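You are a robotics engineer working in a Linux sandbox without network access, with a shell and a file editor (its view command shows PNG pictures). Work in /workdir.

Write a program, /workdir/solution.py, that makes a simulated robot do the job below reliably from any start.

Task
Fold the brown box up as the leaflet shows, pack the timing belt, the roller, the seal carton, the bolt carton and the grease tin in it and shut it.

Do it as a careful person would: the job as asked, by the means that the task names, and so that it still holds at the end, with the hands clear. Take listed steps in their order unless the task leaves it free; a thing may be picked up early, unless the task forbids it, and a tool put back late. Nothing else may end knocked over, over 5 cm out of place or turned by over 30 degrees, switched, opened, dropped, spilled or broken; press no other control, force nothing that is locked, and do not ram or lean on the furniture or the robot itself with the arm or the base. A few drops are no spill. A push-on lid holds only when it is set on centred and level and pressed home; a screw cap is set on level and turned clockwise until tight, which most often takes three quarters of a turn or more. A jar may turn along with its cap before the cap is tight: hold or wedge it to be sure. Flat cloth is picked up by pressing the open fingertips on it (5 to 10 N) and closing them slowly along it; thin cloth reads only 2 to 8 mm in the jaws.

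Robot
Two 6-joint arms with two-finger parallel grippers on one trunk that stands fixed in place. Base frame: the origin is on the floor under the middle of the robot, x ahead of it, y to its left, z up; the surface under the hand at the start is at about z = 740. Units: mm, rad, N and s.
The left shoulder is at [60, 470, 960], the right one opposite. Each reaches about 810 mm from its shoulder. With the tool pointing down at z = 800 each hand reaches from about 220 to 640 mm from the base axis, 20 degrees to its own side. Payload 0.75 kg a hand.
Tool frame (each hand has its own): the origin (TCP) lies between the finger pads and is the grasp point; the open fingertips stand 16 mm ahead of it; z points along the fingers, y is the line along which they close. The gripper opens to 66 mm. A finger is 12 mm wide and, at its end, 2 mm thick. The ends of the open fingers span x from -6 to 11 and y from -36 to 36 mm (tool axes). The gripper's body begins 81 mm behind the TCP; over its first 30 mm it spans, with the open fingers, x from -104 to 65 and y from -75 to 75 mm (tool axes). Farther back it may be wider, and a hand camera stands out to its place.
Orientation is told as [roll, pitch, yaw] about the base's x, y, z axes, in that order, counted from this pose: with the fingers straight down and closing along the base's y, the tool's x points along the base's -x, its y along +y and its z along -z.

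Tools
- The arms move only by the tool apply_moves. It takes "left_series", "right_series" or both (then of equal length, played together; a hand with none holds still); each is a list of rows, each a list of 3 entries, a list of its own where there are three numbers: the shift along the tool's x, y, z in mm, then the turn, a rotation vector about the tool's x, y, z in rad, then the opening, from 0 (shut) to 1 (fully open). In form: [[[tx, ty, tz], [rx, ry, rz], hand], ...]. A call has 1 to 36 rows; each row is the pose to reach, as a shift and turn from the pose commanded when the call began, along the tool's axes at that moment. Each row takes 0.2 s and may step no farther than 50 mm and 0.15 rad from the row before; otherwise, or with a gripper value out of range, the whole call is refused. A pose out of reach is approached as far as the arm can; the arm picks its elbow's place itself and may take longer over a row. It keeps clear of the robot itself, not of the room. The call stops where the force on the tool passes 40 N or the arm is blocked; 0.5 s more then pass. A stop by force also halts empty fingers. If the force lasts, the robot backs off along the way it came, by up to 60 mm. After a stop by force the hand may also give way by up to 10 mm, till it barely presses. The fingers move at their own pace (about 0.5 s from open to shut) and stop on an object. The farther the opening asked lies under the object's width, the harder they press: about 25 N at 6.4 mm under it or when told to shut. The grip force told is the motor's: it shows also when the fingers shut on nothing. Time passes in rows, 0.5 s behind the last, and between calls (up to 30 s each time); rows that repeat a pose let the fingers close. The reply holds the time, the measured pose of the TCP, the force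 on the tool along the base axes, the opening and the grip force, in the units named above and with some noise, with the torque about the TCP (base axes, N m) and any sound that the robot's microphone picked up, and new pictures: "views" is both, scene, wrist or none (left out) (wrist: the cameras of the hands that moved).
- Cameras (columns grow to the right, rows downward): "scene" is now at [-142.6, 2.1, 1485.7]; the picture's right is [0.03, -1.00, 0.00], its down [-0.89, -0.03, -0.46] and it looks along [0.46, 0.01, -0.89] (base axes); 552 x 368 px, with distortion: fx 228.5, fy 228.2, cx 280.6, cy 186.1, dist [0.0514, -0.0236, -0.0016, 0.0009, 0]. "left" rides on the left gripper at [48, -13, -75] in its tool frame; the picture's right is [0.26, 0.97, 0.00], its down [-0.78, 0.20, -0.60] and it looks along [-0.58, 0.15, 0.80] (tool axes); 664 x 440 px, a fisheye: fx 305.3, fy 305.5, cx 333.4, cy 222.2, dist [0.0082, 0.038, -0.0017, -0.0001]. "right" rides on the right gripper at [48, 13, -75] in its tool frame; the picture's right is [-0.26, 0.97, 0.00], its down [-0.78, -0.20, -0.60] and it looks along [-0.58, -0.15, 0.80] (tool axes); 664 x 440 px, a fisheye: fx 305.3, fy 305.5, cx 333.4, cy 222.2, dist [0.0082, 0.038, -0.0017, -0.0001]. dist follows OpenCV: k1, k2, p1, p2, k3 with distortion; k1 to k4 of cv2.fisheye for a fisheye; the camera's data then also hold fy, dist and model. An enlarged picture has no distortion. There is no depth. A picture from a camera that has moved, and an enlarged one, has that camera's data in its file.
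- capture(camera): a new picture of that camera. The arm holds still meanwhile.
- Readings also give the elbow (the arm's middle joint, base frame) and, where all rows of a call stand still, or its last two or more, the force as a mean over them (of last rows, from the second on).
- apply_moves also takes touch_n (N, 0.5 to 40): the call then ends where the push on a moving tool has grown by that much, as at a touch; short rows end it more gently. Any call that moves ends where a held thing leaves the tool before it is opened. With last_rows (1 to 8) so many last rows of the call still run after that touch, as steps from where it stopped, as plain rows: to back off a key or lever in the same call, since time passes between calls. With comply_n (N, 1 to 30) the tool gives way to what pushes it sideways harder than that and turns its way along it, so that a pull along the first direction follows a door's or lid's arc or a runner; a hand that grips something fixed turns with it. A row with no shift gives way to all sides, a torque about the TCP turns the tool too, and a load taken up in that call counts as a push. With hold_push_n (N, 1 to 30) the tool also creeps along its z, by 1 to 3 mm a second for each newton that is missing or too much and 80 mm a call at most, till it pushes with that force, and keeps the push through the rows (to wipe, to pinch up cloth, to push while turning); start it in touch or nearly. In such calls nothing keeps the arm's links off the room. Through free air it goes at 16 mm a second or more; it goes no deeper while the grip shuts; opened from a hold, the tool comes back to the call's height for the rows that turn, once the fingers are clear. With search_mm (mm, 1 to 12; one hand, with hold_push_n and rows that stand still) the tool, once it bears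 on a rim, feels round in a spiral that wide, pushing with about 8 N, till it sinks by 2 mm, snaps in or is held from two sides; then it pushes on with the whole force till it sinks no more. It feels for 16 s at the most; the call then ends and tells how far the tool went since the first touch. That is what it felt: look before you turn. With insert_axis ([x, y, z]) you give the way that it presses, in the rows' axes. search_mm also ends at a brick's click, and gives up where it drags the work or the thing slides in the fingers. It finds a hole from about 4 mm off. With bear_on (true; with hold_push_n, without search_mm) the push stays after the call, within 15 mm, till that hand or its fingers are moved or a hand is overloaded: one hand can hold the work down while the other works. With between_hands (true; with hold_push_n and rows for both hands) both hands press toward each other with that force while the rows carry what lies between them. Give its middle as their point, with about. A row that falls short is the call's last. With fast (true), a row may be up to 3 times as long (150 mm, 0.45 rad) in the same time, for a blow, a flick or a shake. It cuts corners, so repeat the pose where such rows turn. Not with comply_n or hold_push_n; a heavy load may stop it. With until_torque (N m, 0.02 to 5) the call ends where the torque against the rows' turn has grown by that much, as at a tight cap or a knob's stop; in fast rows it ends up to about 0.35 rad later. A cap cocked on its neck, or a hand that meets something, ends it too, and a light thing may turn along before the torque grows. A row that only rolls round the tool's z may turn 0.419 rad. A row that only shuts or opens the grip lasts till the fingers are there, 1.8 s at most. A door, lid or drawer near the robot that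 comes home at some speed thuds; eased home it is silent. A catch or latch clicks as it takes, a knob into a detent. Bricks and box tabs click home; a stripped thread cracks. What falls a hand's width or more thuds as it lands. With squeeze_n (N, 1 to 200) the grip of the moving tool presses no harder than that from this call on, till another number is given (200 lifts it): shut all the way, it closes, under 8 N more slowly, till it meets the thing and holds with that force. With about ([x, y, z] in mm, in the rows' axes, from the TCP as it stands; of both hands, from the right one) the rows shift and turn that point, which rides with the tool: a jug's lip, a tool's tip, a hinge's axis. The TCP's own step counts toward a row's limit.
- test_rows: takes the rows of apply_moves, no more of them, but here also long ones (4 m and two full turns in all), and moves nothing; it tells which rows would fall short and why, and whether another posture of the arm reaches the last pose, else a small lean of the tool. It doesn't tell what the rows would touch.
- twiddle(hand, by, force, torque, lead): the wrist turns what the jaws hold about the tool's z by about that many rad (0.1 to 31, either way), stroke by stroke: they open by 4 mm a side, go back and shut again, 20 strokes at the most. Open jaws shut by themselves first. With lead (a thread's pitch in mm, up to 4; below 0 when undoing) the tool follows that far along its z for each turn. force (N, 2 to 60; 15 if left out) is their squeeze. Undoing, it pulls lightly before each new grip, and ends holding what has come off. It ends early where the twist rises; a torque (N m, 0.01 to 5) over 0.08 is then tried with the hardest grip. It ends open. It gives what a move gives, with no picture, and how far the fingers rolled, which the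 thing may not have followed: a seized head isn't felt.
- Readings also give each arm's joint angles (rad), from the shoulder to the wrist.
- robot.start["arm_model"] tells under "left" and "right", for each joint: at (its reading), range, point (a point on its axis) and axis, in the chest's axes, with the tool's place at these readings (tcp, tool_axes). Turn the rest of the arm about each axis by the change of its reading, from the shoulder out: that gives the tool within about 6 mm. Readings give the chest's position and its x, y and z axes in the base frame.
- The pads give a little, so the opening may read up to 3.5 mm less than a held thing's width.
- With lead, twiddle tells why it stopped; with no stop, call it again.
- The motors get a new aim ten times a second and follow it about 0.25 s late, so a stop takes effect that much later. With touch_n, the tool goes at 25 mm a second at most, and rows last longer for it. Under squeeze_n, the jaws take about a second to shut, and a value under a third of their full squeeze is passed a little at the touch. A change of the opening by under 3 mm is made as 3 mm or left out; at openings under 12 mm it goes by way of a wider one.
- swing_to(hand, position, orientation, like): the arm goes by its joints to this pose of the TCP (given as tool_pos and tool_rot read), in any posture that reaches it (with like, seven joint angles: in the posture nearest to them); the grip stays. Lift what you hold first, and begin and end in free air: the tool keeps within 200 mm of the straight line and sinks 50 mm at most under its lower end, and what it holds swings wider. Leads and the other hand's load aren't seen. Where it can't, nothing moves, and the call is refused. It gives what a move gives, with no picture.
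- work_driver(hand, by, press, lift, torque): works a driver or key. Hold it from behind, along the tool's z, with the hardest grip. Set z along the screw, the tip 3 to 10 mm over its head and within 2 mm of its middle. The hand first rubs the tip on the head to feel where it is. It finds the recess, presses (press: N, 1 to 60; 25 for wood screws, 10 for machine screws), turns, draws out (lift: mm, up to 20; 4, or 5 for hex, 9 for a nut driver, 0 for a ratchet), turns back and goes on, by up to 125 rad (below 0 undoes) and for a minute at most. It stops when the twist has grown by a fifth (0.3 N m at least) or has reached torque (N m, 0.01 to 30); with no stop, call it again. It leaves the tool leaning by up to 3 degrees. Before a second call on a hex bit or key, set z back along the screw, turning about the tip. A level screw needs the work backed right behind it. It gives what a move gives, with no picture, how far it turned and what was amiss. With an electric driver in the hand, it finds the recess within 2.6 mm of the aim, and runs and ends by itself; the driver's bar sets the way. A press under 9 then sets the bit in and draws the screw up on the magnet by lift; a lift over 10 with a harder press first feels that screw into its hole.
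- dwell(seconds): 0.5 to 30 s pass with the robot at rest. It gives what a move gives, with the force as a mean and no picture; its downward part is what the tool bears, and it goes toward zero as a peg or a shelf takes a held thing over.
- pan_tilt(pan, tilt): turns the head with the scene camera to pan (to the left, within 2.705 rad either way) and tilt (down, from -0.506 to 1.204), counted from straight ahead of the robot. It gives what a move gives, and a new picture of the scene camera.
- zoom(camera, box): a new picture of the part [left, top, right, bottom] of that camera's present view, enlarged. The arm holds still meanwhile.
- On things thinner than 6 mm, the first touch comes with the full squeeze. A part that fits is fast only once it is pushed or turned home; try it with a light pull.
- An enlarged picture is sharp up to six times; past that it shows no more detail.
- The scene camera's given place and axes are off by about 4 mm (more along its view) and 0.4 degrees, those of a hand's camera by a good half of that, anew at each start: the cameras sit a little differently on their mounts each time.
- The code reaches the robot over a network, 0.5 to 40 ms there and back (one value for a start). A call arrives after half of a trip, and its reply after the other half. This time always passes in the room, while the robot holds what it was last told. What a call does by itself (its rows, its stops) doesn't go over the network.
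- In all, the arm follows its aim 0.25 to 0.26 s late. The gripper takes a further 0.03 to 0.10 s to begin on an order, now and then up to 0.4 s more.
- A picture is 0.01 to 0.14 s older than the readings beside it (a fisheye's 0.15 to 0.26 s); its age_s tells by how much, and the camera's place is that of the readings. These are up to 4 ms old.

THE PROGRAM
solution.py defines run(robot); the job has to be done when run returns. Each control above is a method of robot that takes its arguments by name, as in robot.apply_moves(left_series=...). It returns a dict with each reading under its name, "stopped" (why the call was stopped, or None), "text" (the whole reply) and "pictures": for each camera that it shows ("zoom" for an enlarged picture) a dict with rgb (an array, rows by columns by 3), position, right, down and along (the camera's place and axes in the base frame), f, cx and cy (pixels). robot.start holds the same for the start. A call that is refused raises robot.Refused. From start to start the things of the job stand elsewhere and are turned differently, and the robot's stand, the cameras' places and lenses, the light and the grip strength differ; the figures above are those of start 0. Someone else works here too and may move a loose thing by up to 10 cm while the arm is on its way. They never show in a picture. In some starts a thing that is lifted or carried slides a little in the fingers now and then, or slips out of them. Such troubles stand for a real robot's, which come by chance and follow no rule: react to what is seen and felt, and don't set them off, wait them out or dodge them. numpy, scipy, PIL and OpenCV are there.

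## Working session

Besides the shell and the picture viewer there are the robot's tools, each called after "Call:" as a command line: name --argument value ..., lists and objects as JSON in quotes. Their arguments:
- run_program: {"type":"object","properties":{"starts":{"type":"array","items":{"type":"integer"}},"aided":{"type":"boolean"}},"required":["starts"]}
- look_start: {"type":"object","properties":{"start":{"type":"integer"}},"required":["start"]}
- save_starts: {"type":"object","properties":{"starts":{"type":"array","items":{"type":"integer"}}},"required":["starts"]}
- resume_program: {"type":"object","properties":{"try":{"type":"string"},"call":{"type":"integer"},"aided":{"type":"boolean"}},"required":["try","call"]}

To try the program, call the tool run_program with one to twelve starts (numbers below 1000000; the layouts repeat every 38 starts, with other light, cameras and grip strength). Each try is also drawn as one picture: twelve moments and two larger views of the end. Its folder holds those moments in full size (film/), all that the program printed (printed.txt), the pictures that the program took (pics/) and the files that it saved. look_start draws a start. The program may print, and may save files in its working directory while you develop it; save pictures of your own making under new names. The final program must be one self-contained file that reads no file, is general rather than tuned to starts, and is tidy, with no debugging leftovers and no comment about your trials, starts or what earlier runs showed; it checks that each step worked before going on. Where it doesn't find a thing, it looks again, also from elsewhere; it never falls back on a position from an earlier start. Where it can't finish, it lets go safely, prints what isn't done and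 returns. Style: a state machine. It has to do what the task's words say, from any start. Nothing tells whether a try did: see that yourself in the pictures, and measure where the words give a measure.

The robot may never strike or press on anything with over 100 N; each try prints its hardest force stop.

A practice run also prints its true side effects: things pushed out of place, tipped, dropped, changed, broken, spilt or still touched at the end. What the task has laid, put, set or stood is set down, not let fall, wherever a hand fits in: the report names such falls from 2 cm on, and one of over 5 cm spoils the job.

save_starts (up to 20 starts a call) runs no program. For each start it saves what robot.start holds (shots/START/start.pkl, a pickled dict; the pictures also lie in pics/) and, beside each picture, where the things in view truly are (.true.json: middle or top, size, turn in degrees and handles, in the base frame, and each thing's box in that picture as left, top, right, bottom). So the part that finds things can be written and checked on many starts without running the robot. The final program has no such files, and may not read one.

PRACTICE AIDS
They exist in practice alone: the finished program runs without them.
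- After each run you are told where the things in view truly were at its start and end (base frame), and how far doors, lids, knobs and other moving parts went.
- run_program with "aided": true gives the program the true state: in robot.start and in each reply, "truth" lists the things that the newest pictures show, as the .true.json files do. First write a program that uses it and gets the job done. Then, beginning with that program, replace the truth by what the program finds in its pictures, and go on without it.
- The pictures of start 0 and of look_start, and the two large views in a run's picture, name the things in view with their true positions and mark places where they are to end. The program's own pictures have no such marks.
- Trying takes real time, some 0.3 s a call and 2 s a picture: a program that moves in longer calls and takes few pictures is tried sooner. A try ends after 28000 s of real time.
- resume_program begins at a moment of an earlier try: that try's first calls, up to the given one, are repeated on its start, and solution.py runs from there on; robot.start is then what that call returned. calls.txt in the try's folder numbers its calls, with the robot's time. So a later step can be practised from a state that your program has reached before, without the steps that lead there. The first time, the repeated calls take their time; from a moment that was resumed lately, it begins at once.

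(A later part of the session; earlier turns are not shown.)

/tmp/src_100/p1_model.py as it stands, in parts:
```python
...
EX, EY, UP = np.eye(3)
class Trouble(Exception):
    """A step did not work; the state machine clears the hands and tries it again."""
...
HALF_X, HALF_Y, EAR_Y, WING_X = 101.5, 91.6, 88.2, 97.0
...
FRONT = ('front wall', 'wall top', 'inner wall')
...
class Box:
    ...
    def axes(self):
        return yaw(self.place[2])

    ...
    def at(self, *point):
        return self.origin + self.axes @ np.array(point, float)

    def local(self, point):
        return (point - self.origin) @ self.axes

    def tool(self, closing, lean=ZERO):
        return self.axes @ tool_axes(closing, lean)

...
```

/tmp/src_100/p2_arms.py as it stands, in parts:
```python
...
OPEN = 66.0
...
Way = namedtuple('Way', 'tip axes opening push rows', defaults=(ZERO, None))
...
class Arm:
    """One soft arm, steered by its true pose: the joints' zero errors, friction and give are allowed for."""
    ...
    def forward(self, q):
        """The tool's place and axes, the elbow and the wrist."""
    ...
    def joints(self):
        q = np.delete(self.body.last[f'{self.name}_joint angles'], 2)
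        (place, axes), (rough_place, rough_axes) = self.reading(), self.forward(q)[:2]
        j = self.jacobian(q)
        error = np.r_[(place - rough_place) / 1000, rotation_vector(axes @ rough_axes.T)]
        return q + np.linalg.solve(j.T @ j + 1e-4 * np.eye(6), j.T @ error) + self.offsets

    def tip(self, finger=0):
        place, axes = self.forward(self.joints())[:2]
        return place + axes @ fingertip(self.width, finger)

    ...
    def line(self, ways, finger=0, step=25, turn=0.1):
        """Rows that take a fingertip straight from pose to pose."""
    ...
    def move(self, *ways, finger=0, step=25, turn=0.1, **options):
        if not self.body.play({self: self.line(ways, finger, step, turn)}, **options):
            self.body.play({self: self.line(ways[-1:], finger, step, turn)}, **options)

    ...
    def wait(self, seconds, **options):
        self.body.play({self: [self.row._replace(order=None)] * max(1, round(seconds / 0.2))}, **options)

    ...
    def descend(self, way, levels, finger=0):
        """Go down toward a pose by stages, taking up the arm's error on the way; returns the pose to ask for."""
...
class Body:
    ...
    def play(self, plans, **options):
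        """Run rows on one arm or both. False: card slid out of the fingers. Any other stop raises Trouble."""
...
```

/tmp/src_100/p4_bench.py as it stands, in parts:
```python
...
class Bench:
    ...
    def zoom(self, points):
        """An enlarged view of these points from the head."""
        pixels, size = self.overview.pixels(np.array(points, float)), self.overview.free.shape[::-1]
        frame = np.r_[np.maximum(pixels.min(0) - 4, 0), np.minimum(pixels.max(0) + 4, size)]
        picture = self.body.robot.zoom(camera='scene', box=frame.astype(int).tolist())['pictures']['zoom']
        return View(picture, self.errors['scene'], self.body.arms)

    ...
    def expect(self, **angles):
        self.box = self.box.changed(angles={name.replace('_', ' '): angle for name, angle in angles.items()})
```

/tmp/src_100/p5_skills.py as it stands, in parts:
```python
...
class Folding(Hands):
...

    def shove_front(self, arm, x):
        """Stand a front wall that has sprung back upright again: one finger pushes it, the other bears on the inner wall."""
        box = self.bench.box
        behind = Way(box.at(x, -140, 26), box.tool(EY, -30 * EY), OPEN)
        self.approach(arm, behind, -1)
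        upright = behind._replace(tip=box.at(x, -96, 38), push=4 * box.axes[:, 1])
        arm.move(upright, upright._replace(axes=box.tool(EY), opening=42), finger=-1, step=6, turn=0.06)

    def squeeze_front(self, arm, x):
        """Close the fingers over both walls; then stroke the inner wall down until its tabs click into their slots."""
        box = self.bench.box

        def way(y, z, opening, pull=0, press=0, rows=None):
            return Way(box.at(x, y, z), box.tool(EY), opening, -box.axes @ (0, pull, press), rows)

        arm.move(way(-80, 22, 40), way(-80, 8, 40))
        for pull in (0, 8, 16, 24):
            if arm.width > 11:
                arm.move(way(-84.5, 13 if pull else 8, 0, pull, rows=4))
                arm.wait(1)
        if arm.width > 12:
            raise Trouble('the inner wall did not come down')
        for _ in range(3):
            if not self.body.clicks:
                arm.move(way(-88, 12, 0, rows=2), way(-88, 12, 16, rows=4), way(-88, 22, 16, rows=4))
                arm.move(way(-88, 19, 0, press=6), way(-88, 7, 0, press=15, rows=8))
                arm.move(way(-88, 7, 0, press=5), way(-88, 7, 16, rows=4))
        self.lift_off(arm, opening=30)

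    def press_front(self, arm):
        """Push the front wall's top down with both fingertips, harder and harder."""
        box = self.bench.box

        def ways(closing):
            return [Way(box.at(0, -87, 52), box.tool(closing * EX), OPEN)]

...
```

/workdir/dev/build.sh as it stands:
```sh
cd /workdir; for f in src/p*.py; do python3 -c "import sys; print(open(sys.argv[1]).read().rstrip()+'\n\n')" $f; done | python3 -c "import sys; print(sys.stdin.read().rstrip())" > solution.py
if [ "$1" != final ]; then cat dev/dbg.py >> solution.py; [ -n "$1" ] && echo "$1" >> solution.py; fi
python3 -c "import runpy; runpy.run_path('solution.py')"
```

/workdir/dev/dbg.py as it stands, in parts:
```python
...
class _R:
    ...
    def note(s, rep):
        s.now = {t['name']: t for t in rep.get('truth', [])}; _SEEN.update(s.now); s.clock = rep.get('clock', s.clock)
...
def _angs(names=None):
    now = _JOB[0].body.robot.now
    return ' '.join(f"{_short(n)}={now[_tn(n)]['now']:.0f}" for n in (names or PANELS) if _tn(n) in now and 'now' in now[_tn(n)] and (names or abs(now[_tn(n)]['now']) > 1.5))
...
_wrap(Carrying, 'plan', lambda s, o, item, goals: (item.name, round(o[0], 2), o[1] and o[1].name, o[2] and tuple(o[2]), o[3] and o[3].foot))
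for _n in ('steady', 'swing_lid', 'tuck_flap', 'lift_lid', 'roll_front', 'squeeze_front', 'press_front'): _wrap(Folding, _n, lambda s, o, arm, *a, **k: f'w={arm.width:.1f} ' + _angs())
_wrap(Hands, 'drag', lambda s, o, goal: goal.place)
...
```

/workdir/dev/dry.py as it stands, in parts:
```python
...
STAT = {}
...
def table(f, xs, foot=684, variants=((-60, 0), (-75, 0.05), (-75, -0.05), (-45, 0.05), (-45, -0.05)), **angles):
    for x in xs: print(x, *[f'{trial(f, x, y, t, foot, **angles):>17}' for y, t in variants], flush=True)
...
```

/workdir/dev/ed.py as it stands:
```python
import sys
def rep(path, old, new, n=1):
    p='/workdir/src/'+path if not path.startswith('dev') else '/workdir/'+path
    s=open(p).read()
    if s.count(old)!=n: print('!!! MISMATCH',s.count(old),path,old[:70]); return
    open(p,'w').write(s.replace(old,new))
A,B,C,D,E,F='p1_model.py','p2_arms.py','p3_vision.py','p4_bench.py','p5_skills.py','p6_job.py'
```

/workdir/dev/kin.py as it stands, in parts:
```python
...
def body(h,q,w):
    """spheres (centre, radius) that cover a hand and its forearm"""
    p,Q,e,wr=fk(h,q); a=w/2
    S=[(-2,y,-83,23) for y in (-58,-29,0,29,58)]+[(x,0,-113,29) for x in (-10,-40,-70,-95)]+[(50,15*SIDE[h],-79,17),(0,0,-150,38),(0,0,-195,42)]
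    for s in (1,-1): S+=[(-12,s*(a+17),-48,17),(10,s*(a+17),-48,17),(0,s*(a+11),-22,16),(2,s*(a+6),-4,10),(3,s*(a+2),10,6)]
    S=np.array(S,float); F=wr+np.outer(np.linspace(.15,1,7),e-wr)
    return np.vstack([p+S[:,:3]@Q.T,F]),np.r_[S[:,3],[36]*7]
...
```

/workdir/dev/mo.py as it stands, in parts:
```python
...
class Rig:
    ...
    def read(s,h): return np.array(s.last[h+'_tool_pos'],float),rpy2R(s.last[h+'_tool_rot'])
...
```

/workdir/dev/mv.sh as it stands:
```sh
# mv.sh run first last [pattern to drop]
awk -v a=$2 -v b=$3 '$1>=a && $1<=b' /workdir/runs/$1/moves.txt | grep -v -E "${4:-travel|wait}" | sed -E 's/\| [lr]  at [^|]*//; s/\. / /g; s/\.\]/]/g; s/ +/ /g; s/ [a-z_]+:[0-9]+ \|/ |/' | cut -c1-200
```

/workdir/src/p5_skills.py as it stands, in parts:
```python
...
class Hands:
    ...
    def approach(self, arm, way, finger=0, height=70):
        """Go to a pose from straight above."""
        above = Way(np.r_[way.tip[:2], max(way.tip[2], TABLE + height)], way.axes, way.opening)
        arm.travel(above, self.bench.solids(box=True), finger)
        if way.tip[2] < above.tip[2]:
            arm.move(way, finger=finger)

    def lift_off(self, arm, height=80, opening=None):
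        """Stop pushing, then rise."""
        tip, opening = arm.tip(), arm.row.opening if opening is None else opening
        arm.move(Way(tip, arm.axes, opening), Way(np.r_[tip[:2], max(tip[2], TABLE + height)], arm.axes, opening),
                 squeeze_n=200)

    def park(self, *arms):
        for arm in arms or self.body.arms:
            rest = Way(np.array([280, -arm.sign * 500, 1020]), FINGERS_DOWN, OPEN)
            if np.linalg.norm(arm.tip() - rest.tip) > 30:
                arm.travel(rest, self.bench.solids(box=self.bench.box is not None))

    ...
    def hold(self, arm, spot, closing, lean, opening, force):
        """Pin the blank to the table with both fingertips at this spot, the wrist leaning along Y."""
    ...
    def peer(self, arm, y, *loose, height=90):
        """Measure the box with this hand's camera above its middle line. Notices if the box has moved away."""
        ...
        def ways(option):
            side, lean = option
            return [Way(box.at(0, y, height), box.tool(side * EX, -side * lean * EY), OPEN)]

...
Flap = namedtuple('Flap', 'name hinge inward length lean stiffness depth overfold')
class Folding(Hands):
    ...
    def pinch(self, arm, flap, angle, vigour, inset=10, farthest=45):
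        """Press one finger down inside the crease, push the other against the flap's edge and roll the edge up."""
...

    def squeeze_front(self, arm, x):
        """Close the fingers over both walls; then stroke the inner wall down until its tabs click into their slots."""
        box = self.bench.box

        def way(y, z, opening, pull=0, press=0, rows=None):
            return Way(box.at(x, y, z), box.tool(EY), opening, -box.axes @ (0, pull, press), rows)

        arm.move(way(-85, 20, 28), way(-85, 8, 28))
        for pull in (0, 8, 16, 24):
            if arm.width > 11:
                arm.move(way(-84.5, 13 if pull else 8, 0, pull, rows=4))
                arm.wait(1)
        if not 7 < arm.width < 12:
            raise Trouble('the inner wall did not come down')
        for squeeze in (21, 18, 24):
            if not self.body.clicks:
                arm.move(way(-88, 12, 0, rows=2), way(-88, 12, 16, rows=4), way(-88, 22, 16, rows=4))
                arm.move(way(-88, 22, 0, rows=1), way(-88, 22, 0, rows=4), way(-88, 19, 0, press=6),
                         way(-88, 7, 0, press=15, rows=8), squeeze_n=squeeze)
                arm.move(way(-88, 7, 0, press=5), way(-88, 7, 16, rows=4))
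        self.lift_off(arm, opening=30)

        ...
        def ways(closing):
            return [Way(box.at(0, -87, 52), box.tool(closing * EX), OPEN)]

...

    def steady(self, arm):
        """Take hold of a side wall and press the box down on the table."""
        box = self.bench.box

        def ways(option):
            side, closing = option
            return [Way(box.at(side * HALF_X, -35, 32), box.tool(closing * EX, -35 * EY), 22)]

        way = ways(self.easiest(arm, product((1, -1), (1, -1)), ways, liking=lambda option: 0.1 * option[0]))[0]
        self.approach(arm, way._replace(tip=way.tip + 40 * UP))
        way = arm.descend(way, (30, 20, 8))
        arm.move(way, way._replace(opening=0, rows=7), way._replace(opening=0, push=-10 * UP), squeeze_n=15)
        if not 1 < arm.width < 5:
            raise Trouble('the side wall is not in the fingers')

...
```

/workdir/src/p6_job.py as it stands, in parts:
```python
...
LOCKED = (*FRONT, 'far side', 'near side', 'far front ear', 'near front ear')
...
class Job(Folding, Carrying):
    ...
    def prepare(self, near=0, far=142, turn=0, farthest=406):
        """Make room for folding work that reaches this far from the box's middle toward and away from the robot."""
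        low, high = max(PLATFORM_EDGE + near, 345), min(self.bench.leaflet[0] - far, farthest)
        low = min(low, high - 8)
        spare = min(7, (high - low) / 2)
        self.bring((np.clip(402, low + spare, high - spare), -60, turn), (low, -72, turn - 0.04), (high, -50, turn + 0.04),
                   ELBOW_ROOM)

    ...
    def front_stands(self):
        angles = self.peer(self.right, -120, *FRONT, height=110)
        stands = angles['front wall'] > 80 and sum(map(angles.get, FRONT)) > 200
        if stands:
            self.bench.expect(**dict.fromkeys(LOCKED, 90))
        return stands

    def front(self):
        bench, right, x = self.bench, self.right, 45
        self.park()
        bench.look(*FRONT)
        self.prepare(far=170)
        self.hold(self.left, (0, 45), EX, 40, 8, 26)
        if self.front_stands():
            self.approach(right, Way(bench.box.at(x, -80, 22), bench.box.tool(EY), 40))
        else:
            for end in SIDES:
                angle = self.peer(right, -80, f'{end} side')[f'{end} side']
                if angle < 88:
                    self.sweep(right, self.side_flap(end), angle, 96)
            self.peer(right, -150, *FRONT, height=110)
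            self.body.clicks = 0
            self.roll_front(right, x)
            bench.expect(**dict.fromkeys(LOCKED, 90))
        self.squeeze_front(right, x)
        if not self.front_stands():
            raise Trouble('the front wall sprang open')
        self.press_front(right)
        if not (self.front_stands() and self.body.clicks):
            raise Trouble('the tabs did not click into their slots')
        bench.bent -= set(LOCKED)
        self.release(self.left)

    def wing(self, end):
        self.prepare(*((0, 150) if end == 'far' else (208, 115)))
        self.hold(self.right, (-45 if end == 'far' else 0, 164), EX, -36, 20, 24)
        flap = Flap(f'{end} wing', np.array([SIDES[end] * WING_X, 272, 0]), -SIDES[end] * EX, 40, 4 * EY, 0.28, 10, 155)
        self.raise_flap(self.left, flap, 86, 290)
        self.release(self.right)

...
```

```bash
cd /workdir && sed -n 1,60p dev/dry.py; sed -n '/def halted/,$p' src/p2_arms.py
```

```text
exec(open('/workdir/dev/h.py').read())
import copy
STAT = {}
def _play(s, plans, **o):
    for arm, rows in plans.items():
        sol = JOB.bench.solids()
        for r in rows[::2] + rows[-1:]:
            q = r.joints
            lim = min(*(q - JOINT_LOW), *(JOINT_HIGH - q)); c = arm.clearance(q, r.opening, sol)
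            STAT['lim'] = min(STAT.get('lim', 9), lim); STAT['clear'] = min(STAT.get('clear', 999), c)
            if r.order is not None: STAT['olim'] = min(STAT.get('olim', 9), min(*(r.order - JOINT_LOW), *(JOINT_HIGH - r.order)))
        arm.row = rows[-1]
    return True
Body.play = _play
Arm.joints = lambda s: s.row.joints if hasattr(s, 'row') else np.zeros(6)
Arm.width = property(lambda s: getattr(s, 'forced', None) or (s.row.opening if hasattr(s, 'row') else 66))
Arm.force = property(lambda s: -s.row.push * 1.6)
Bench.look = lambda s, *a, **k: None
def fresh(x, y, turn, foot=684, middle=50, **angles):
    global JOB
    JOB = job = job_of(sorted(glob.glob('/workdir/runs/100_start12/st_*.pkl'), key=lambda f: float(f.split('st_')[1].split('_')[0]))[2])
    b = job.bench; b.items = {}; b.leaflet = np.array([foot, middle])
    b.furniture = [*OWN_BODY, block((0, -215, 0), (60, 215, 310), pitch(np.radians(26)), np.array([foot, middle, TABLE])),
        block((foot + 40, middle - 215, TABLE), (foot + 300, middle + 215, TABLE + 80)), block((foot + 260, -1500, 0), (1500, 1500, 2000)), block((0, -1500, 0), (1500, -620, 970))]
    b.box = Box(x, y, turn); b.expect(**angles); STAT.clear()
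    return job
def trial(f, *a, **k):
    job = fresh(*a, **k)
    try: f(job)
    except Trouble as t:
        import traceback
        return 'X:' + '/'.join(fr.name for fr in traceback.extract_tb(t.__traceback__)[2:4])[:14]
    return f"{STAT['lim']:.2f},{STAT['clear']:.0f}"
def side(end):
    def f(j):
        j.hold(j.left, (0,55), EX, 40, OPEN, 26); fl = j.side_flap(end)
        j.peer(j.right, -80); j.pinch(j.right, fl, 0, 10); j.peer(j.right, -80); j.pinch(j.right, fl, 18, 16); j.peer(j.right, -80); j.sweep(j.right, fl, 26, 158)
    return f
def table(f, xs, foot=684, variants=((-60, 0), (-75, 0.05), (-75, -0.05), (-45, 0.05), (-45, -0.05)), **angles):
    for x in xs: print(x, *[f'{trial(f, x, y, t, foot, **angles):>17}' for y, t in variants], flush=True)
def ear(end, row):
    def f(j):
        arm, y = (j.right, -1) if row == 'front' else (j.left, 1)
        if row == 'front': j.hold(j.left, (0,55), EX, 40, OPEN, 26)
        else: j.hold(j.right, (0,-20), -EX, -25, 30, 26)
        j.peer(arm, 115 * y); j.turn_ear(arm, SIDES[end], y, 0, 152 + 3 * y)
    return f
def inner(j):
    flap = Flap('inner wall', np.array([-15, -143, 0]), EY, 49.3, ZERO, 0, 0, 0)
    j.peer(j.right, -160); j.pinch(j.right, flap, 0, 5, inset=9, farthest=40)
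def front(j):
    j.hold(j.left, (0,45), EX, 40, 8, 26); j.peer(j.right, -110)
    for end in SIDES: j.peer(j.right, -80); j.sweep(j.right, j.side_flap(end), 84, 96)
    j.peer(j.right, -140); j.roll_front(j.right, 45); j.bench.expect(**dict.fromkeys(LOCKED, 90)); j.squeeze_front(j.right, 45); j.peer(j.right, -110); j.press_front(j.right)
def front2(j):
    j.hold(j.left, (0,45), EX, 40, 8, 26); j.peer(j.right, -110)
    j.peer(j.right, -140); j.roll_front(j.right, 45); j.bench.expect(**dict.fromkeys(LOCKED, 90)); j.squeeze_front(j.right, 45); j.peer(j.right, -110); j.press_front(j.right)
def wing(end):
    def f(j):
        j.hold(j.right, (0,164), EX, -36, 20, 24)
    def halted(self, moving):
        """After a stop the robot counts from where the hands are, so a hand that was pressing is told again."""
        stopped, slipped = self.last['stopped'], 'held thing' in self.last['text']
        pressing = {arm: [arm.row._replace(order=arm.inverse(*arm.sent))] * 2 for arm in self.arms if arm not in moving}
        for arm in self.arms if stopped else moving:
            arm.sent = arm.reading()
            if arm in moving or not slipped:
                arm.row = arm.row._replace(joints=arm.joints(), push=ZERO)
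        if not slipped:
            raise Trouble(f'a move was stopped: {stopped or "out of reach"}')
        if pressing and not self.play(pressing):
            self.play(pressing)
        if any(len(arm.load) for arm in moving):
            raise Trouble('a part slipped out of the fingers')
        return False
```

```bash
cd /workdir && cat > /tmp/t.py <<'EOF'
exec(open('/workdir/dev/dry.py').read())
def mk(X, lean, closing, side=0, x=45):
    def f(j):
        box = j.bench.box
        j.hold(j.left, (0,45), EX, 40, 8, 26)
        j.approach(j.right, Way(box.at(x,-80,22), box.tool(EY), 40))
        j.right.move(Way(box.at(x,-88,12), box.tool(EY), 8))
        STAT.clear()
        j.lift_off(j.left, 75)
        w = Way(box.at(X,-85,54), box.tool(closing*EX, lean*EY + side*EX), 8)
        j.left.move(w._replace(tip=w.tip+20*UP), w._replace(push=np.array([0,-7,-26.])))
    return f
for X, lean, side in (-55,40,0), (-65,40,0), (-65,45,0), (-75,40,0), (-65,35,0), (-55,40,-12):
    print(X, lean, side); table(mk(X, lean, 1, side), (350, 375, 406), variants=((-60,0), (-82,0.05), (-82,-0.06), (-48,0)), **dict.fromkeys(LOCKED, 90))
EOF
python3 /tmp/t.py
```

```text
-55 40 0
350            0.32,8            0.24,8            0.25,8            0.35,8
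375            0.28,8            0.19,8            0.20,8            0.31,8
406            0.21,8            0.12,8            0.13,8            0.26,8
-65 40 0
350           0.33,16           0.25,16           0.27,16           0.37,16
375           0.29,16           0.21,16           0.23,16           0.33,16
406           0.24,16           0.14,16           0.16,16           0.28,16
-65 45 0
350           0.35,19           0.28,19           0.29,19           0.36,19
375           0.31,19           0.24,19           0.25,19           0.35,19
406           0.26,19           0.18,19           0.19,19           0.30,19
-75 40 0
350           0.35,24           0.27,24           0.29,24           0.38,24
375           0.31,23           0.23,23           0.25,22           0.35,24
406           0.26,22           0.16,22           0.18,21           0.29,22
-65 35 0
350           0.30,14           0.21,14           0.23,14           0.34,14
375           0.26,14           0.16,14           0.19,14           0.30,14
406           0.20,14           0.08,14           0.11,14           0.24,14
-55 40 -12
350           0.26,18           0.28,18           0.31,18           0.23,18
375           0.30,18           0.25,18           0.27,18           0.27,18
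406           0.28,18           0.19,18           0.22,18           0.32,18
```

```bash
cd /workdir && cat > /tmp/e1.py <<'EOF'
exec(open('/workdir/dev/ed.py').read())
s = open('src/' + E).read()
a, b = s.index("    def squeeze_front"), s.index("    def steady")
s = s[:a] + '''    def shove_front(self, arm, x):
        """Stand a front wall that has sprung back upright again: one finger pushes it, the other bears on the inner wall."""
        box = self.bench.box
        behind = Way(box.at(x, -140, 26), box.tool(EY, -30 * EY), OPEN)
        self.approach(arm, behind, -1)
        upright = behind._replace(tip=box.at(x, -96, 38), push=4 * box.axes[:, 1])
        arm.move(upright, upright._replace(axes=box.tool(EY), opening=42), finger=-1, step=6, turn=0.06)

    def lock_front(self, arm, x, thumb):
        """Squeeze both walls together and stroke them down, while the other hand presses on their top."""
        box = self.bench.box

        def way(y, z, opening, pull=0, press=0, rows=None):
            return Way(box.at(x, y, z), box.tool(EY), opening, -box.axes @ (0, pull, press), rows)

        arm.move(way(-85, 20, 28), way(-85, 8, 28))
        for pull in (0, 8, 16, 24):
            if arm.width > 11:
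                arm.move(way(-84.5, 13 if pull else 8, 0, pull, rows=4))
                arm.wait(1)
        if not 7 < arm.width < 12:
            raise Trouble('the inner wall did not come down')
        arm.move(way(-88, 12, 0, rows=2), way(-88, 12, 16, rows=4), way(-88, 22, 16, rows=4))
        arm.move(way(-88, 22, 0, rows=1), way(-88, 22, 0, rows=5), squeeze_n=15)
        self.lift_off(thumb)
        top = thumb.descend(Way(box.at(-65, -87, 52), box.tool(EX, 43 * EY - 8 * EX), 0), (25, 15, 8))
        thumb.move(top._replace(push=-4 * UP, rows=3))
        for force, z in (16, 17), (22, 12), (27, 7):
            self.body.play({thumb: thumb.line([top._replace(push=-force * box.axes @ (0, 0.25, 1), rows=5)]),
                            arm: arm.line([way(-88, z, 0, press=12, rows=5)])})
        thumb.move(top._replace(rows=3), top._replace(tip=top.tip + box.axes @ (0, 30, 30)))
        arm.move(way(-88, 7, 0, press=5), way(-88, 7, 16, rows=4))
        self.lift_off(arm, opening=30)

''' + s[b:]
open('src/' + E, 'w').write(s)
s = open('src/' + F).read()
a, b = s.index("            self.peer(right, -150, *FRONT, height=110)"), s.index("    def wing(")
s = s[:a] + '''            angles = self.peer(right, -150, *FRONT, height=110)
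            self.body.clicks = 0
            (self.shove_front if sum(map(angles.get, FRONT)) > 130 else self.roll_front)(right, x)
            bench.expect(**dict.fromkeys(LOCKED, 90))
        self.lock_front(right, x, self.left)
        self.park(self.left)
        if not (self.front_stands() and self.body.clicks):
            raise Trouble('the tabs did not click into their slots')
        bench.bent -= set(LOCKED)

''' + s[b:]
open('src/' + F, 'w').write(s)
EOF
python3 /tmp/e1.py; sed -i "s/'squeeze_front', 'press_front'/'shove_front', 'lock_front'/" dev/dbg.py; sh dev/build.sh "STOP_AT='raise the far wing'; MAX_FAIL=2"
```

```text
(no output)
```

Call:
resume_program --try "104_start1" --call 461 --aided true

```text
start 1: the program ran to its end; ended at 962 s after 43 calls; force stops 0; side effects: none; picture: runs/109_start1/film.png
truly, at the start (base frame, mm): brown box middle [422.0, -105.0, 741.0], turned -4.0 degrees; timing belt middle [437.0, -501.0, 753.0], turned -66.0 degrees; brown box inside top [422.0, -104.0, 743.0], turned -4.0 degrees; roller middle [279.0, -335.0, 753.0], turned -10.0 degrees; seal carton middle [477.0, 392.0, 751.0], turned 101.0 degrees; bolt carton middle [693.0, 340.0, 752.0], turned -98.0 degrees; grease tin middle [298.0, 277.0, 752.0], turned 91.0 degrees; brown box lid middle [439.0, 120.0, 741.0], turned to 0.0 degrees (shut 90.0, open 0.0); brown box left lid wing middle [324.0, 132.0, 741.0], turned to 0.0 degrees (shut 90.0, open 0.0); brown box back wall middle [431.0, 10.0, 741.0], turned to -0.0 degrees (shut 90.0, open 0.0); brown box lid flap middle [447.0, 226.0, 741.0], turned to 0.0 degrees (shut 90.0, open 0.0); brown box left back ear middle [306.0, 19.0, 741.0], turned to 0.0 degrees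 (shut 90.0, open 0.0); brown box right lid wing middle [555.0, 115.0, 741.0], turned to 0.0 degrees (shut 90.0, open 0.0); brown box right back ear middle [556.0, 0.0, 741.0], turned to 0.0 degrees (shut 90.0, open 0.0); brown box front wall middle [413.0, -221.0, 741.0], turned to -0.0 degrees (shut 90.0, open 0.0); brown box wall top middle [411.0, -248.0, 741.0], turned to -0.0 degrees (shut 90.0, open 0.0)
truly, at the end (base frame, mm): brown box middle [407.0, -63.0, 742.0], turned 0.0 degrees; timing belt middle [437.0, -501.0, 753.0], turned -66.0 degrees; brown box inside top [407.0, -61.0, 743.0], turned 0.0 degrees; roller middle [279.0, -335.0, 753.0], turned -10.0 degrees; seal carton middle [477.0, 392.0, 751.0], turned 101.0 degrees; bolt carton middle [693.0, 340.0, 752.0], turned -98.0 degrees; grease tin middle [359.0, 394.0, 752.0], turned 91.0 degrees; brown box wall top middle [407.0, -152.0, 790.0], turned to 87.7 degrees (shut 90.0, open 0.0); brown box front wall middle [407.0, -155.0, 766.0], turned to 89.4 degrees (shut 90.0, open 0.0); brown box inner wall middle [407.0, -148.0, 766.0], turned to 91.4 degrees (shut 90.0, open 0.0); brown box right front ear middle [479.0, -152.0, 766.0], turned to 89.6 degrees (shut 90.0, open 0.0); brown box left side middle [306.0, -63.0, 766.0], turned to 89.9 degrees (shut 90.0, open 0.0); brown box right side middle [509.0, -64.0, 766.0], turned to 90.0 degrees (shut 90.0, open 0.0); brown box left back ear middle [333.0, 26.0, 766.0], turned to 89.1 degrees (shut 90.0, open 0.0); brown box right back ear middle [482.0, 26.0, 765.0], turned to 87.8 degrees (shut 90.0, open 0.0); brown box back wall middle [408.0, 53.0, 742.0], turned to -0.0 degrees (shut 90.0, open 0.0)
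truly, parts that move: brown box lid turns from 90 (shut) to 0 (open) degrees: 0 at the start, 0 to 0 on the way, 0 at the end; brown box left lid wing turns from 90 (shut) to 0 (open) degrees: 0 at the start, 0 to 0.3 on the way, 0.3 at the end; brown box back wall turns from 90 (shut) to 0 (open) degrees: -0 at the start, -0 to 0.3 on the way, -0 at the end; brown box lid flap turns from 90 (shut) to 0 (open) degrees: 0 at the start, 0 to 0.4 on the way, 0.4 at the end; brown box left back ear turns from 90 (shut) to 0 (open) degrees: 0 at the start, 0 to 89.1 on the way, 89.1 at the end; brown box right lid wing turns from 90 (shut) to 0 (open) degrees: 0 at the start, 0 to 0 on the way, 0 at the end; brown box right back ear turns from 90 (shut) to 0 (open) degrees: 0 at the start, 0 to 87.9 on the way, 87.8 at the end; brown box front wall turns from 90 (shut) to 0 (open) degrees: -0 at the start, -0 to 90.5 on the way, 89.4 at the end
```

Call:
resume_program --try "104_start4" --call 399 --aided true

```text
start 4: the program ran to its end; ended at 886 s after 81 calls; force stops 0; side effects: none; picture: runs/110_start4/film.png
truly, at the start (base frame, mm): brown box middle [346.0, -86.0, 741.0], turned -12.0 degrees; timing belt middle [657.0, -327.0, 753.0], turned -144.0 degrees; brown box inside top [346.0, -85.0, 743.0], turned -12.0 degrees; roller middle [399.0, -413.0, 753.0], turned -76.0 degrees; seal carton middle [380.0, 447.0, 751.0], turned 168.0 degrees; bolt carton middle [367.0, 325.0, 752.0], turned 3.0 degrees; grease tin middle [564.0, 351.0, 752.0], turned -109.0 degrees; brown box front wall middle [322.0, -200.0, 741.0], turned to -0.0 degrees (shut 90.0, open 0.0); brown box wall top middle [317.0, -227.0, 741.0],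 turned to -0.0 degrees (shut 90.0, open 0.0); brown box left side middle [222.0, -61.0, 741.0], turned to 0.0 degrees (shut 90.0, open 0.0); brown box right side middle [469.0, -111.0, 741.0], turned to 0.0 degrees (shut 90.0, open 0.0); brown box back wall middle [369.0, 27.0, 741.0], turned to -0.0 degrees (shut 90.0, open 0.0); brown box inner wall middle [312.0, -253.0, 741.0], turned to 0.0 degrees (shut 90.0, open 0.0); brown box left front ear middle [199.0, -176.0, 741.0], turned to -0.0 degrees (shut 90.0, open 0.0); brown box right front ear middle [445.0, -226.0, 741.0], turned to -0.0 degrees (shut 90.0, open 0.0); brown box left back ear middle [246.0, 52.0, 741.0], turned to 0.0 degrees (shut 90.0, open 0.0)
truly, at the end (base frame, mm): brown box middle [416.0, -55.0, 742.0], turned 0.0 degrees; timing belt middle [657.0, -327.0, 753.0], turned -144.0 degrees; brown box inside top [416.0, -53.0, 743.0], turned 0.0 degrees; roller middle [409.0, -457.0, 753.0], turned -74.0 degrees; seal carton middle [380.0, 447.0, 751.0], turned 168.0 degrees; bolt carton middle [323.0, 371.0, 752.0], turned 2.0 degrees; grease tin middle [564.0, 351.0, 752.0], turned -109.0 degrees; brown box wall top middle [416.0, -143.0, 790.0], turned to 85.8 degrees (shut 90.0, open 0.0); brown box front wall middle [416.0, -147.0, 766.0], turned to 89.4 degrees (shut 90.0, open 0.0); brown box inner wall middle [416.0, -140.0, 766.0], turned to 93.3 degrees (shut 90.0, open 0.0); brown box right front ear middle [488.0, -144.0, 765.0], turned to 89.6 degrees (shut 90.0, open 0.0); brown box left side middle [315.0, -54.0, 766.0], turned to 90.7 degrees (shut 90.0, open 0.0); brown box right side middle [518.0, -56.0, 766.0], turned to 90.8 degrees (shut 90.0, open 0.0); brown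 box left back ear middle [343.0, 35.0, 765.0], turned to 87.8 degrees (shut 90.0, open 0.0); brown box right back ear middle [491.0, 34.0, 765.0], turned to 88.3 degrees (shut 90.0, open 0.0); brown box back wall middle [417.0, 61.0, 742.0], turned to -0.1 degrees (shut 90.0, open 0.0)
truly, parts that move: brown box front wall turns from 90 (shut) to 0 (open) degrees: -0 at the start, -0 to 90.7 on the way, 89.4 at the end; brown box wall top turns from 90 (shut) to 0 (open) degrees: -0 at the start, -0 to 87.9 on the way, 85.8 at the end; brown box left side turns from 90 (shut) to 0 (open) degrees: 0 at the start, 0 to 92 on the way, 90.7 at the end; brown box right side turns from 90 (shut) to 0 (open) degrees: 0 at the start, 0 to 92 on the way, 90.8 at the end; brown box back wall turns from 90 (shut) to 0 (open) degrees: -0 at the start, -0.1 to 0.4 on the way, -0.1 at the end; brown box inner wall turns from 90 (shut) to 0 (open) degrees: 0 at the start, 0 to 131.8 on the way, 93.3 at the end; brown box left front ear turns from 90 (shut) to 0 (open) degrees: -0 at the start, -0 to 90 on the way, 89.6 at the end; brown box right front ear turns from 90 (shut) to 0 (open) degrees: -0 at the start, -0 to 90.1 on the way, 89.6 at the end
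```

```bash
cd /workdir && for r in 109_start1 110_start4; do cut -c1-170 runs/$r/printed.txt | grep -v "^ *$" | grep -v look | head -30; sh dev/mv.sh $r 440 680 | sed -E 's/ (fs|ns|ffe|nfe|fbe|nbe)=[0-9]+//g' | grep -E "lock_|shove" | cut -c1-230 | head -34; done
```

```text
restored /workdir/runs/104_start1/st_882.5_283.pkl 882.5
== lock the front wall @call 462 t=883
  shove_front[483] w=42.7 fw=90 wt=48 iw=66 fs=90 ffe=90 fbe=88 ns=90 nbe=89
   NOTE[495] heard: click, click lock_front:1415 front:1920
  lock_front[499] w=30.0 fw=89 wt=88 iw=91 fs=90 ffe=90 fbe=88 ns=90 nfe=90 nbe=89
== raise the far wing @call 504 t=962
Not done: raise the far wing, raise the near wing, raise the flap, slide the box between the hands, pack the timing belt, pack the roller, pack the seal carton, pack the 
final fw=89 wt=88 iw=91 fs=90 ffe=90 fbe=88 ns=90 nbe=89
482 approach:1117 shove_front:1391 | r* at [ 444 -175 42] err [1.1 0.3 2.1] push [0 0 0] F [ 0 -0 1] w 65.9/66 g 0 # fw=51 wt=45 iw=64
483 shove_front:1393 | r* at [ 445 -139 38] err [-1.4 3.5 1.5] push [0 4 0] F [-4 -6 -0] w 42.7/42 g 1 # fw=90 wt=48 iw=66
484 lock_front:1402 | r* at [ 445 -149 8] err [-0.3 1.9 1.4] push [0 0 0] F [-0 0 2] w 27.8/28 g 1 # fw=88 wt=68 iw=93
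485 lock_front:1405 | r* at [ 445 -148 8] err [ 0.7 -4 -0.1] push [0 0 0] F [-5 -6 2] w 8.6/0 g 14 # fw=90 wt=70 iw=110
487 lock_front:1409 | r* at [ 445 -152 22] err [-4.3 1.6 -3.6] push [0 0 0] F [3 4 0] w 16.2/16 g 2 # fw=89 wt=66 iw=102
488 lock_front:1410 | r* at [ 445 -152 22] err [-3.3 -1 -3.1] push [0 0 0] F [ 2 2 -2] w 8.4/0 g 23 # fw=90 wt=70 iw=110
489 lift_off:1122 lock_front:1411 | l* at [399 -18 80] err [-0.4 -0.9 -1.7] push [0 0 0] F [ 1 -0 -3] w 7.0/8 g 0 # fw=90 wt=69 iw=111
490 descend:528 lock_front:1412 | l* at [ 335 -149 77] err [ 0.1 0.3 -0.4] push [0 0 0] F [-3 5 1] w 0.0/0 g 24 # fw=90 wt=69 iw=111
491 descend:528 lock_front:1412 | l* at [ 335 -149 67] err [ 1.2 -0.8 3.5] push [0 0 0] F [-0 2 2] w 0.0/0 g 24 # fw=90 wt=69 iw=111
492 descend:528 lock_front:1412 | l* at [ 334 -148 57] err [0.6 0.3 1.3] push [0 0 0] F [ 0 -2 2] w 0.0/0 g 24 # fw=90 wt=69 iw=111
493 lock_front:1413 | l* at [ 334 -149 50] err [ 1 -0 2.4] push [ 0 0 -4] F [-3 6 9] w 0.0/0 g 24 # fw=90 wt=69 iw=111
494 lock_front:1415 | l* at [ 334 -149 50] err [ 2.7 -0.5 1.5] push [ -0 -4 -16] F [-1 5 17] w 0.0/0 g 24 | r* at [ 445 -152 17] err [ 1.4 -3.3 1 ] push [ 0 0 -12] F [-2 -2 16] w 8.4/0 g 23 # fw=90 wt
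495 lock_front:1415 | l* at [ 334 -149 50] err [ 3 -0.8 0.5] push [ -0 -5 -22] F [ 2 3 20] w 0.0/0 g 24 | r* at [ 445 -152 12] err [ 1.5 -3.3 5 ] push [ 0 0 -12] F [-6 -5 24] w 8.4/0 g 23 # fw=90 wt=8
496 lock_front:1415 | l* at [ 334 -149 50] err [ 2.8 -0.4 -0.3] push [ -0 -7 -27] F [ 0 7 24] w 0.0/0 g 24 | r* at [ 445 -152 7] err [ 1.8 -3.3 9.1] push [ 0 0 -12] F [-7 -6 28] w 8.4/0 g 23 # fw=90 w
497 lock_front:1417 | l* at [ 335 -119 80] err [ 1.2 2 -1.7] push [0 0 0] F [ 3 -6 -2] w 0.0/0 g 24 
498 lock_front:1418 | r* at [ 445 -152 7] err [ 0.2 -1.8 -2.3] push [0 0 0] F [1 1 0] w 16.2/16 g 0 # fw=89 wt=88 iw=91
499 lift_off:1122 lock_front:1419 | r* at [ 445 -154 80] err [ 0.8 -0.5 -2.6] push [0 0 0] F [-0 0 -2] w 30.0/30 g 0 # fw=89 wt=88 iw=91
restored /workdir/runs/104_start4/st_759.3_409.pkl 759.3
== lock the front wall @call 400 t=760
  roll_front[457] w=16.4 fw=91 wt=32 iw=132 fs=90 ffe=90 fbe=88 ns=90 nbe=88
   NOTE[471] heard: click, click lock_front:1415 front:1920
  lock_front[475] w=29.7 fw=89 wt=86 iw=93 fs=91 ffe=90 fbe=88 ns=91 nfe=90 nbe=88
== raise the far wing @call 480 t=886
Not done: raise the far wing, raise the near wing, raise the flap, slide the box between the hands, pack the timing belt, pack the roller, pack the seal carton, pack the 
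final fw=89 wt=86 iw=93 fs=91 ffe=90 fbe=88 ns=91 nfe=90 nbe=88
458 lock_front:1402 | r* at [ 448 -141 8] err [-1.6 4.8 2.2] push [0 0 0] F [-3 -1 3] w 26.9/28 g 2 # fw=90 wt=23 iw=130
459 lock_front:1405 | r* at [ 448 -141 8] err [-0.8 0.8 1.3] push [0 0 0] F [-8 -7 9] w 17.8/0 g 17 # fw=91 wt=35 iw=131
461 lock_front:1405 | r* at [ 448 -141 13] err [ 0.1 -4.2 -3.6] push [-0 -8 0] F [-1 3 -7] w 8.4/0 g 22 # fw=91 wt=56 iw=123
463 lock_front:1409 | r* at [ 448 -144 22] err [-4 3.3 -4.5] push [0 0 0] F [ 1 3 -3] w 16.8/16 g 2 # fw=90 wt=44 iw=122
464 lock_front:1410 | r* at [ 448 -144 22] err [-3.5 0.3 -4 ] push [0 0 0] F [-0 0 -7] w 9.8/0 g 11 # fw=91 wt=53 iw=123
465 lift_off:1122 lock_front:1411 | l* at [404 -10 80] err [ 0.5 1.1 -3.6] push [0 0 0] F [ 0 -0 -3] w 7.3/8 g 0 # fw=91 wt=58 iw=121
466 descend:528 lock_front:1412 | l* at [ 338 -141 77] err [ 0.1 1.1 -2.7] push [0 0 0] F [-2 4 1] w 0.0/0 g 17 # fw=91 wt=58 iw=121
467 descend:528 lock_front:1412 | l* at [ 337 -141 69] err [ 0.5 1.2 -2.4] push [0 0 0] F [-2 4 2] w 0.0/0 g 17 # fw=91 wt=58 iw=121
468 descend:528 lock_front:1412 | l* at [ 337 -142 62] err [ 1.5 0.1 -0.5] push [0 0 0] F [-1 3 1] w 0.0/0 g 17 # fw=91 wt=58 iw=121
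469 lock_front:1413 | l* at [ 336 -141 53] err [ 2.1 -0.5 1.5] push [ 0 0 -4] F [-1 0 8] w 0.0/0 g 17 # fw=90 wt=59 iw=120
470 lock_front:1415 | l* at [ 336 -141 53] err [ 3.1 0.2 -0.8] push [ -0 -4 -16] F [ 1 1 17] w 0.0/0 g 17 | r* at [ 448 -144 17] err [ 0.3 -1.7 -0.4] push [ 0 0 -12] F [-2 -2 15] w 8.8/0 g 12 # fw=90 
471 lock_front:1415 | l* at [ 336 -141 53] err [ 3.2 1.3 -3.4] push [ -0 -5 -22] F [ 3 3 22] w 0.0/0 g 17 | r* at [ 448 -144 12] err [ 0.6 -1.6 1.4] push [ 0 0 -12] F [-2 -2 18] w 9.1/0 g 13 # fw=90 w
472 lock_front:1415 | l* at [ 336 -141 53] err [ 3.2 1.6 -4.2] push [ -0 -7 -27] F [ 2 2 24] w 0.0/0 g 17 | r* at [ 448 -144 7] err [ 0.8 -1.6 1.4] push [ 0 0 -12] F [-2 -2 17] w 9.1/0 g 13 # fw=90 wt
473 lock_front:1417 | l* at [ 337 -111 83] err [ 3.3 1.7 -4.7] push [0 0 0] F [ 3 -5 -2] w 0.0/0 g 17 
474 lock_front:1418 | r* at [ 448 -144 7] err [ 0.3 -1.8 -2.7] push [0 0 0] F [-1 -1 1] w 15.7/16 g 0 # fw=89 wt=86 iw=93
475 lift_off:1122 lock_front:1419 | r* at [ 448 -146 80] err [-0.7 0.5 -2.3] push [0 0 0] F [-0 0 -3] w 29.7/30 g 0 # fw=89 wt=86 iw=93
```

```bash
cd /workdir && cat > /tmp/e1.py <<'EOF'
exec(open('/workdir/dev/ed.py').read())
rep(E, "box.at(-65, -87, 52), box.tool(EX, 43 * EY - 8 * EX), 0), (25, 15, 8))", "box.at(-65, -87, 50), box.tool(EX, 43 * EY - 8 * EX), 0), (27, 17, 10))")
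rep(E, "(16, 17), (22, 12), (27, 7)", "(16, 17), (23, 12), (29, 7)")
EOF
python3 /tmp/e1.py
cat > dev/x6.py <<'EOF'
_move = Arm.move
def move(s, *ways, **k):
    inp = _sys._getframe(1).f_code.co_name == 'pinch'
    parts = [ways[i:i+1] for i in range(0, min(6, len(ways)))] + [ways[6:]] if inp and len(ways) > 5 else [ways]
    for part in parts:
        if not part: continue
        _move(s, *part, **k)
        if inp:
            f = k.get('finger', 1); b = _JOB[0].bench.box; ax = s.forward(s.joints())[1]
            s.body.robot.note(s.body.robot.r.zoom(camera='scene', box=[150, 150, 250, 230])); _N[0] += 1
            print('   ', _N[0], 'inner', b.local(s.tip(f)), 'outer', b.local(s.tip(-f)), 'tilt %.1f/%.1f' % (np.degrees(np.arcsin(-f*ax[2,1])), np.degrees(np.arcsin(-f*part[-1].axes[2,1]))), 'F', s.force, 'w %.1f g %.0f' % (s.width, s.squeeze), _angs(['near wing', 'lid']))
Arm.move = move
def EXP(job):
    job.prepare(208, 115)
    job.hold(job.right, (0, 164), EX, -36, 20, 24)
    flap = Flap('near wing', np.array([-WING_X, 272, 0]), EX, 40, 4 * EY, 0.28, 10, 155)
    for k in range(2):
        angle = job.peer(job.left, 290, flap.name)[flap.name]
        job.pinch(job.left, flap, 0, 10)
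    job.peer(job.left, 290, flap.name)
EOF
sh dev/build.sh "exec(open('/workdir/dev/x6.py').read())"
```

```text
(no output)
```

Call:
resume_program --try "104_start14" --call 528 --aided true

```text
start 14: the program ran to its end; ended at 1070 s after 84 calls; force stops 1, the hardest at 40 N; side effects: kit box lid is still touched; picture: runs/111_start14/film.png
truly, at the start (base frame, mm): brown box middle [396.0, -116.0, 741.0], turned -1.0 degrees; timing belt middle [501.0, -496.0, 753.0], turned 5.0 degrees; brown box inside top [396.0, -114.0, 743.0], turned -1.0 degrees; roller middle [660.0, -323.0, 753.0], turned -17.0 degrees; seal carton middle [349.0, 329.0, 751.0], turned 73.0 degrees; bolt carton middle [726.0, 268.0, 752.0], turned 86.0 degrees; grease tin middle [540.0, 298.0, 752.0], turned -76.0 degrees; brown box wall top middle [392.0, -259.0, 741.0], turned to -0.0 degrees (shut 90.0, open 0.0); brown box front wall middle [393.0, -231.0, 741.0], turned to -0.0 degrees (shut 90.0, open 0.0); brown box inner wall middle [391.0, -286.0, 741.0], turned to 0.0 degrees (shut 90.0, open 0.0); brown box right front ear middle [518.0, -236.0, 741.0], turned to -0.0 degrees (shut 90.0, open 0.0); brown box left lid wing middle [286.0, 117.0, 741.0], turned to 0.0 degrees (shut 90.0, open 0.0); brown box right side middle [521.0, -119.0, 741.0], turned to 0.0 degrees (shut 90.0, open 0.0); brown box left front ear middle [267.0, -230.0, 741.0], turned to -0.0 degrees (shut 90.0, open 0.0); brown box lid middle [401.0, 110.0, 741.0], turned to 0.0 degrees (shut 90.0, open 0.0); brown box left back ear middle [273.0, 3.0, 741.0], turned to 0.0 degrees (shut 90.0, open 0.0)
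truly, at the end (base frame, mm): brown box middle [407.0, -53.0, 742.0], turned 1.0 degrees; brown box inside top [407.0, -51.0, 743.0], turned 1.0 degrees; roller middle [660.0, -323.0, 753.0], turned -17.0 degrees; seal carton middle [376.0, 395.0, 751.0], turned 0.0 degrees; bolt carton middle [726.0, 268.0, 752.0], turned 86.0 degrees; grease tin middle [478.0, 395.0, 752.0], turned -76.0 degrees; brown box back wall middle [404.0, 63.0, 741.0], turned to -0.1 degrees (shut 90.0, open 0.0); brown box lid middle [402.0, 173.0, 741.0], turned to 0.1 degrees (shut 90.0, open 0.0); brown box left back ear middle [331.0, 34.0, 765.0], turned to 88.9 degrees (shut 90.0, open 0.0); brown box right back ear middle [479.0, 38.0, 765.0], turned to 87.9 degrees (shut 90.0, open 0.0); brown box lid flap middle [399.0, 279.0, 742.0], turned to 0.3 degrees (shut 90.0, open 0.0); brown box right lid wing middle [499.0, 179.0, 760.0], turned to 86.8 degrees (shut 90.0, open 0.0); brown box left lid wing middle [286.0, 174.0, 742.0], turned to 0.6 degrees (shut 90.0, open 0.0); brown box left side middle [306.0, -55.0, 766.0], turned to 90.4 degrees (shut 90.0, open 0.0); brown box right side middle [509.0, -50.0, 766.0], turned to 90.4 degrees (shut 90.0, open 0.0); brown box inner wall middle [409.0, -137.0, 766.0], turned to 87.5 degrees (shut 90.0, open 0.0)
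truly, parts that move: brown box wall top turns from 90 (shut) to 0 (open) degrees: -0 at the start, -0 to 98.6 on the way, 91.8 at the end; brown box front wall turns from 90 (shut) to 0 (open) degrees: -0 at the start, -0.2 to 90.6 on the way, 89.4 at the end; brown box inner wall turns from 90 (shut) to 0 (open) degrees: 0 at the start, -1.2 to 109.9 on the way, 87.5 at the end; brown box right front ear turns from 90 (shut) to 0 (open) degrees: -0 at the start, -76.3 to 146.8 on the way, 89.6 at the end; brown box left lid wing turns from 90 (shut) to 0 (open) degrees: 0 at the start, 0 to 11.4 on the way, 0.6 at the end; brown box right side turns from 90 (shut) to 0 (open) degrees: 0 at the start, 0 to 160.3 on the way, 90.4 at the end; brown box left front ear turns from 90 (shut) to 0 (open) degrees: -0 at the start, -74.3 to 147.1 on the way, 89.6 at the end; brown box lid turns from 90 (shut) to 0 (open) degrees: 0 at the start, -0.3 to 0.4 on the way, 0.1 at the end
```

```bash
cd /workdir && cut -c1-170 runs/111_start14/printed.txt | grep -v "^ *$"; ls runs/111_start14/pics | tail -40 | tr '\n' ' '
```

```text
restored /workdir/runs/104_start14/st_964.5_347.pkl 964.5
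  look0[531] s q=0.99 at [411.  -50.5   2.8] err [ 1.6 -2.5  1.3]
  drag[539] [399.5 -60.    0. ]
  look1[542] s q=0.99 at [404.5 -58.8   0.6] err [-2.5 -6.4 -0.6]
  look2[550] l q=0.99 at [405.1 -58.    0.6] err [-1.5 -4.4 -0.9] nw=1/0
    554 inner [-86.3 271.1   6.1] outer [-143.8  269.9    0.6] tilt -5.5/-6.0 F [-0.7  3.  17. ] w 57.8 g 0 nw=0 l=0
    556 inner [-86.1 270.2   3. ] outer [-143.5  269.2    4.3] tilt 1.3/1.0 F [-4.   4.5 12. ] w 57.4 g 0 nw=0 l=0
    558 inner [-86.2 269.9   3.3] outer [-137.1  268.7    1.4] tilt -2.1/-2.8 F [-0.1  1.1  0.8] w 50.9 g 0 nw=0 l=0
    560 inner [-85.6 269.8   3. ] outer [-136.1  268.9    1.4] tilt -1.9/-2.8 F [-13.8   0.3  17.7] w 50.5 g 15 nw=0 l=0
    562 inner [-85.7 269.6   2.9] outer [-136.2  268.7    4.8] tilt 2.2/1.7 F [-13.3   3.2  20.3] w 50.5 g 15 nw=6 l=0
    564 inner [-85.6 269.5   3.3] outer [-135.5  268.6    8.6] tilt 6.1/5.7 F [-13.5   1.8  19.1] w 50.2 g 14 nw=11 l=0
    566 inner [-85.5 269.8   3.2] outer [-124.3  269.    10.2] tilt 10.1/9.7 F [-7.2 -1.3 11.6] w 39.5 g 0 nw=0 l=0
    568 inner [-85.5 269.9   3.5] outer [-123.9  269.1   12.9] tilt 13.7/13.8 F [-8.2 -1.6 10.4] w 39.5 g 0 nw=0 l=0
    570 inner [-85.3 269.8   3.6] outer [-122.9  269.    15.7] tilt 17.9/17.8 F [-8.  -1.1 11. ] w 39.5 g 0 nw=0 l=0
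    572 inner [-85.1 269.7   3.7] outer [-121.8  268.9   18.4] tilt 21.8/21.9 F [-8.8 -1.  10.4] w 39.5 g 0 nw=0 l=0
    574 inner [-83.3 270.6   4.3] outer [-109.2  269.9   28.3] tilt 42.7/42.9 F [-9.3 -0.7 12.2] w 35.3 g 0 nw=0 l=0
    576 inner [-80.4 270.5   4.4] outer [-128.2  269.3   48.6] tilt 42.8/42.9 F [ 4.5 -1.2  5.7] w 65.0 g 0 nw=1 l=0
    578 inner [-84.  268.4  54. ] outer [-145.1  267.9   78.1] tilt 21.5/21.5 F [-0.9  0.3 -3.3] w 65.7 g 0 nw=1 l=0
  look3[581] l q=0.99 at [405.6 -57.8   0.6] err [-1.6 -4.6 -0.9] nw=0/1
    585 inner [-87.3 271.2   5.8] outer [-144.8  270.     0.3] tilt -5.5/-6.0 F [-0.1  0.3  9.3] w 57.8 g 0 nw=1 l=0
    587 inner [-87.3 270.6   3.2] outer [-145.1  269.7    4.7] tilt 1.5/1.0 F [-3.3  3.   9.7] w 57.8 g 0 nw=1 l=0
    589 inner [-86.8 270.2   3.2] outer [-138.1  269.     0.9] tilt -2.6/-3.2 F [-0.5  0.9  1.5] w 51.3 g 0 nw=1 l=0
    591 inner [-85.6 270.7   3.1] outer [-136.4  269.8    0.9] tilt -2.5/-3.2 F [-13.3   1.8  20.6] w 50.9 g 11 nw=0 l=0
    593 inner [-85.3 270.8   3.1] outer [-136.1  269.8    5.3] tilt 2.6/1.7 F [-14.1   4.4  21.5] w 50.9 g 14 nw=7 l=0
    595 inner [-85.3 270.6   2.9] outer [-135.5  269.8    8.5] tilt 6.4/5.7 F [-13.8   3.3  21. ] w 50.5 g 14 nw=11 l=0
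    597 inner [-85.3 270.5   3.2] outer [-124.1  269.5   10.4] tilt 10.4/9.7 F [-9.   1.6 15.6] w 39.5 g 0 nw=0 l=0
    599 inner [-85.4 270.6   3.5] outer [-123.7  269.6   13. ] tilt 13.9/13.8 F [-8.2  0.1 14. ] w 39.5 g 0 nw=0 l=0
    601 inner [-85.3 270.5   3.5] outer [-122.4  269.6   15.6] tilt 18.0/17.8 F [-9.   0.3 14.8] w 39.1 g 0 nw=0 l=0
    603 inner [-84.8 270.5   3.6] outer [-121.4  269.7   18.4] tilt 22.0/21.9 F [-8.4  0.3 11.8] w 39.5 g 0 nw=0 l=0
    605 inner [-83.3 271.2   4.5] outer [-109.1  270.5   28.6] tilt 43.1/42.9 F [-8.7 -0.2 12.1] w 35.3 g 0 nw=0 l=0
    607 inner [-80.2 271.    4.5] outer [-128.2  269.4   48.9] tilt 42.7/42.9 F [ 4.9 -0.2  5.4] w 65.4 g 0 nw=1 l=0
    609 inner [-84.2 269.6  55.2] outer [-145.6  268.6   79.4] tilt 21.5/21.5 F [-0.5  0.3 -3.2] w 66.0 g 0 nw=1 l=0
  look4[612] l q=0.99 at [405.6 -57.7   0.5] err [-1.6 -4.7 -0.8] nw=0/1
final fs=90 fbe=88 fwg=87 ns=90 nbe=89
632_zoom.json 632_zoom.png 634_zoom.json 634_zoom.png 636_zoom.json 636_zoom.png 638_zoom.json 638_zoom.png 639_left.json 639_left.png 643_zoom.json 643_zoom.png 645_zoom.json 645_zoom.png 647_zoom.json 647_zoom.png 650_zoom.json 650_zoom.png 652_zoom.json 652_zoom.png 654_zoom.json 654_zoom.png 656_zoom.json 656_zoom.png 658_zoom.json 658_zoom.png 660_zoom.json 660_zoom.png 662_zoom.json 662_zoom.png 664_zoom.json 664_zoom.png 666_zoom.json 666_zoom.png 668_zoom.json 668_zoom.png 670_zoom.json 670_zoom.png 671_left.json 671_left.png 
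```

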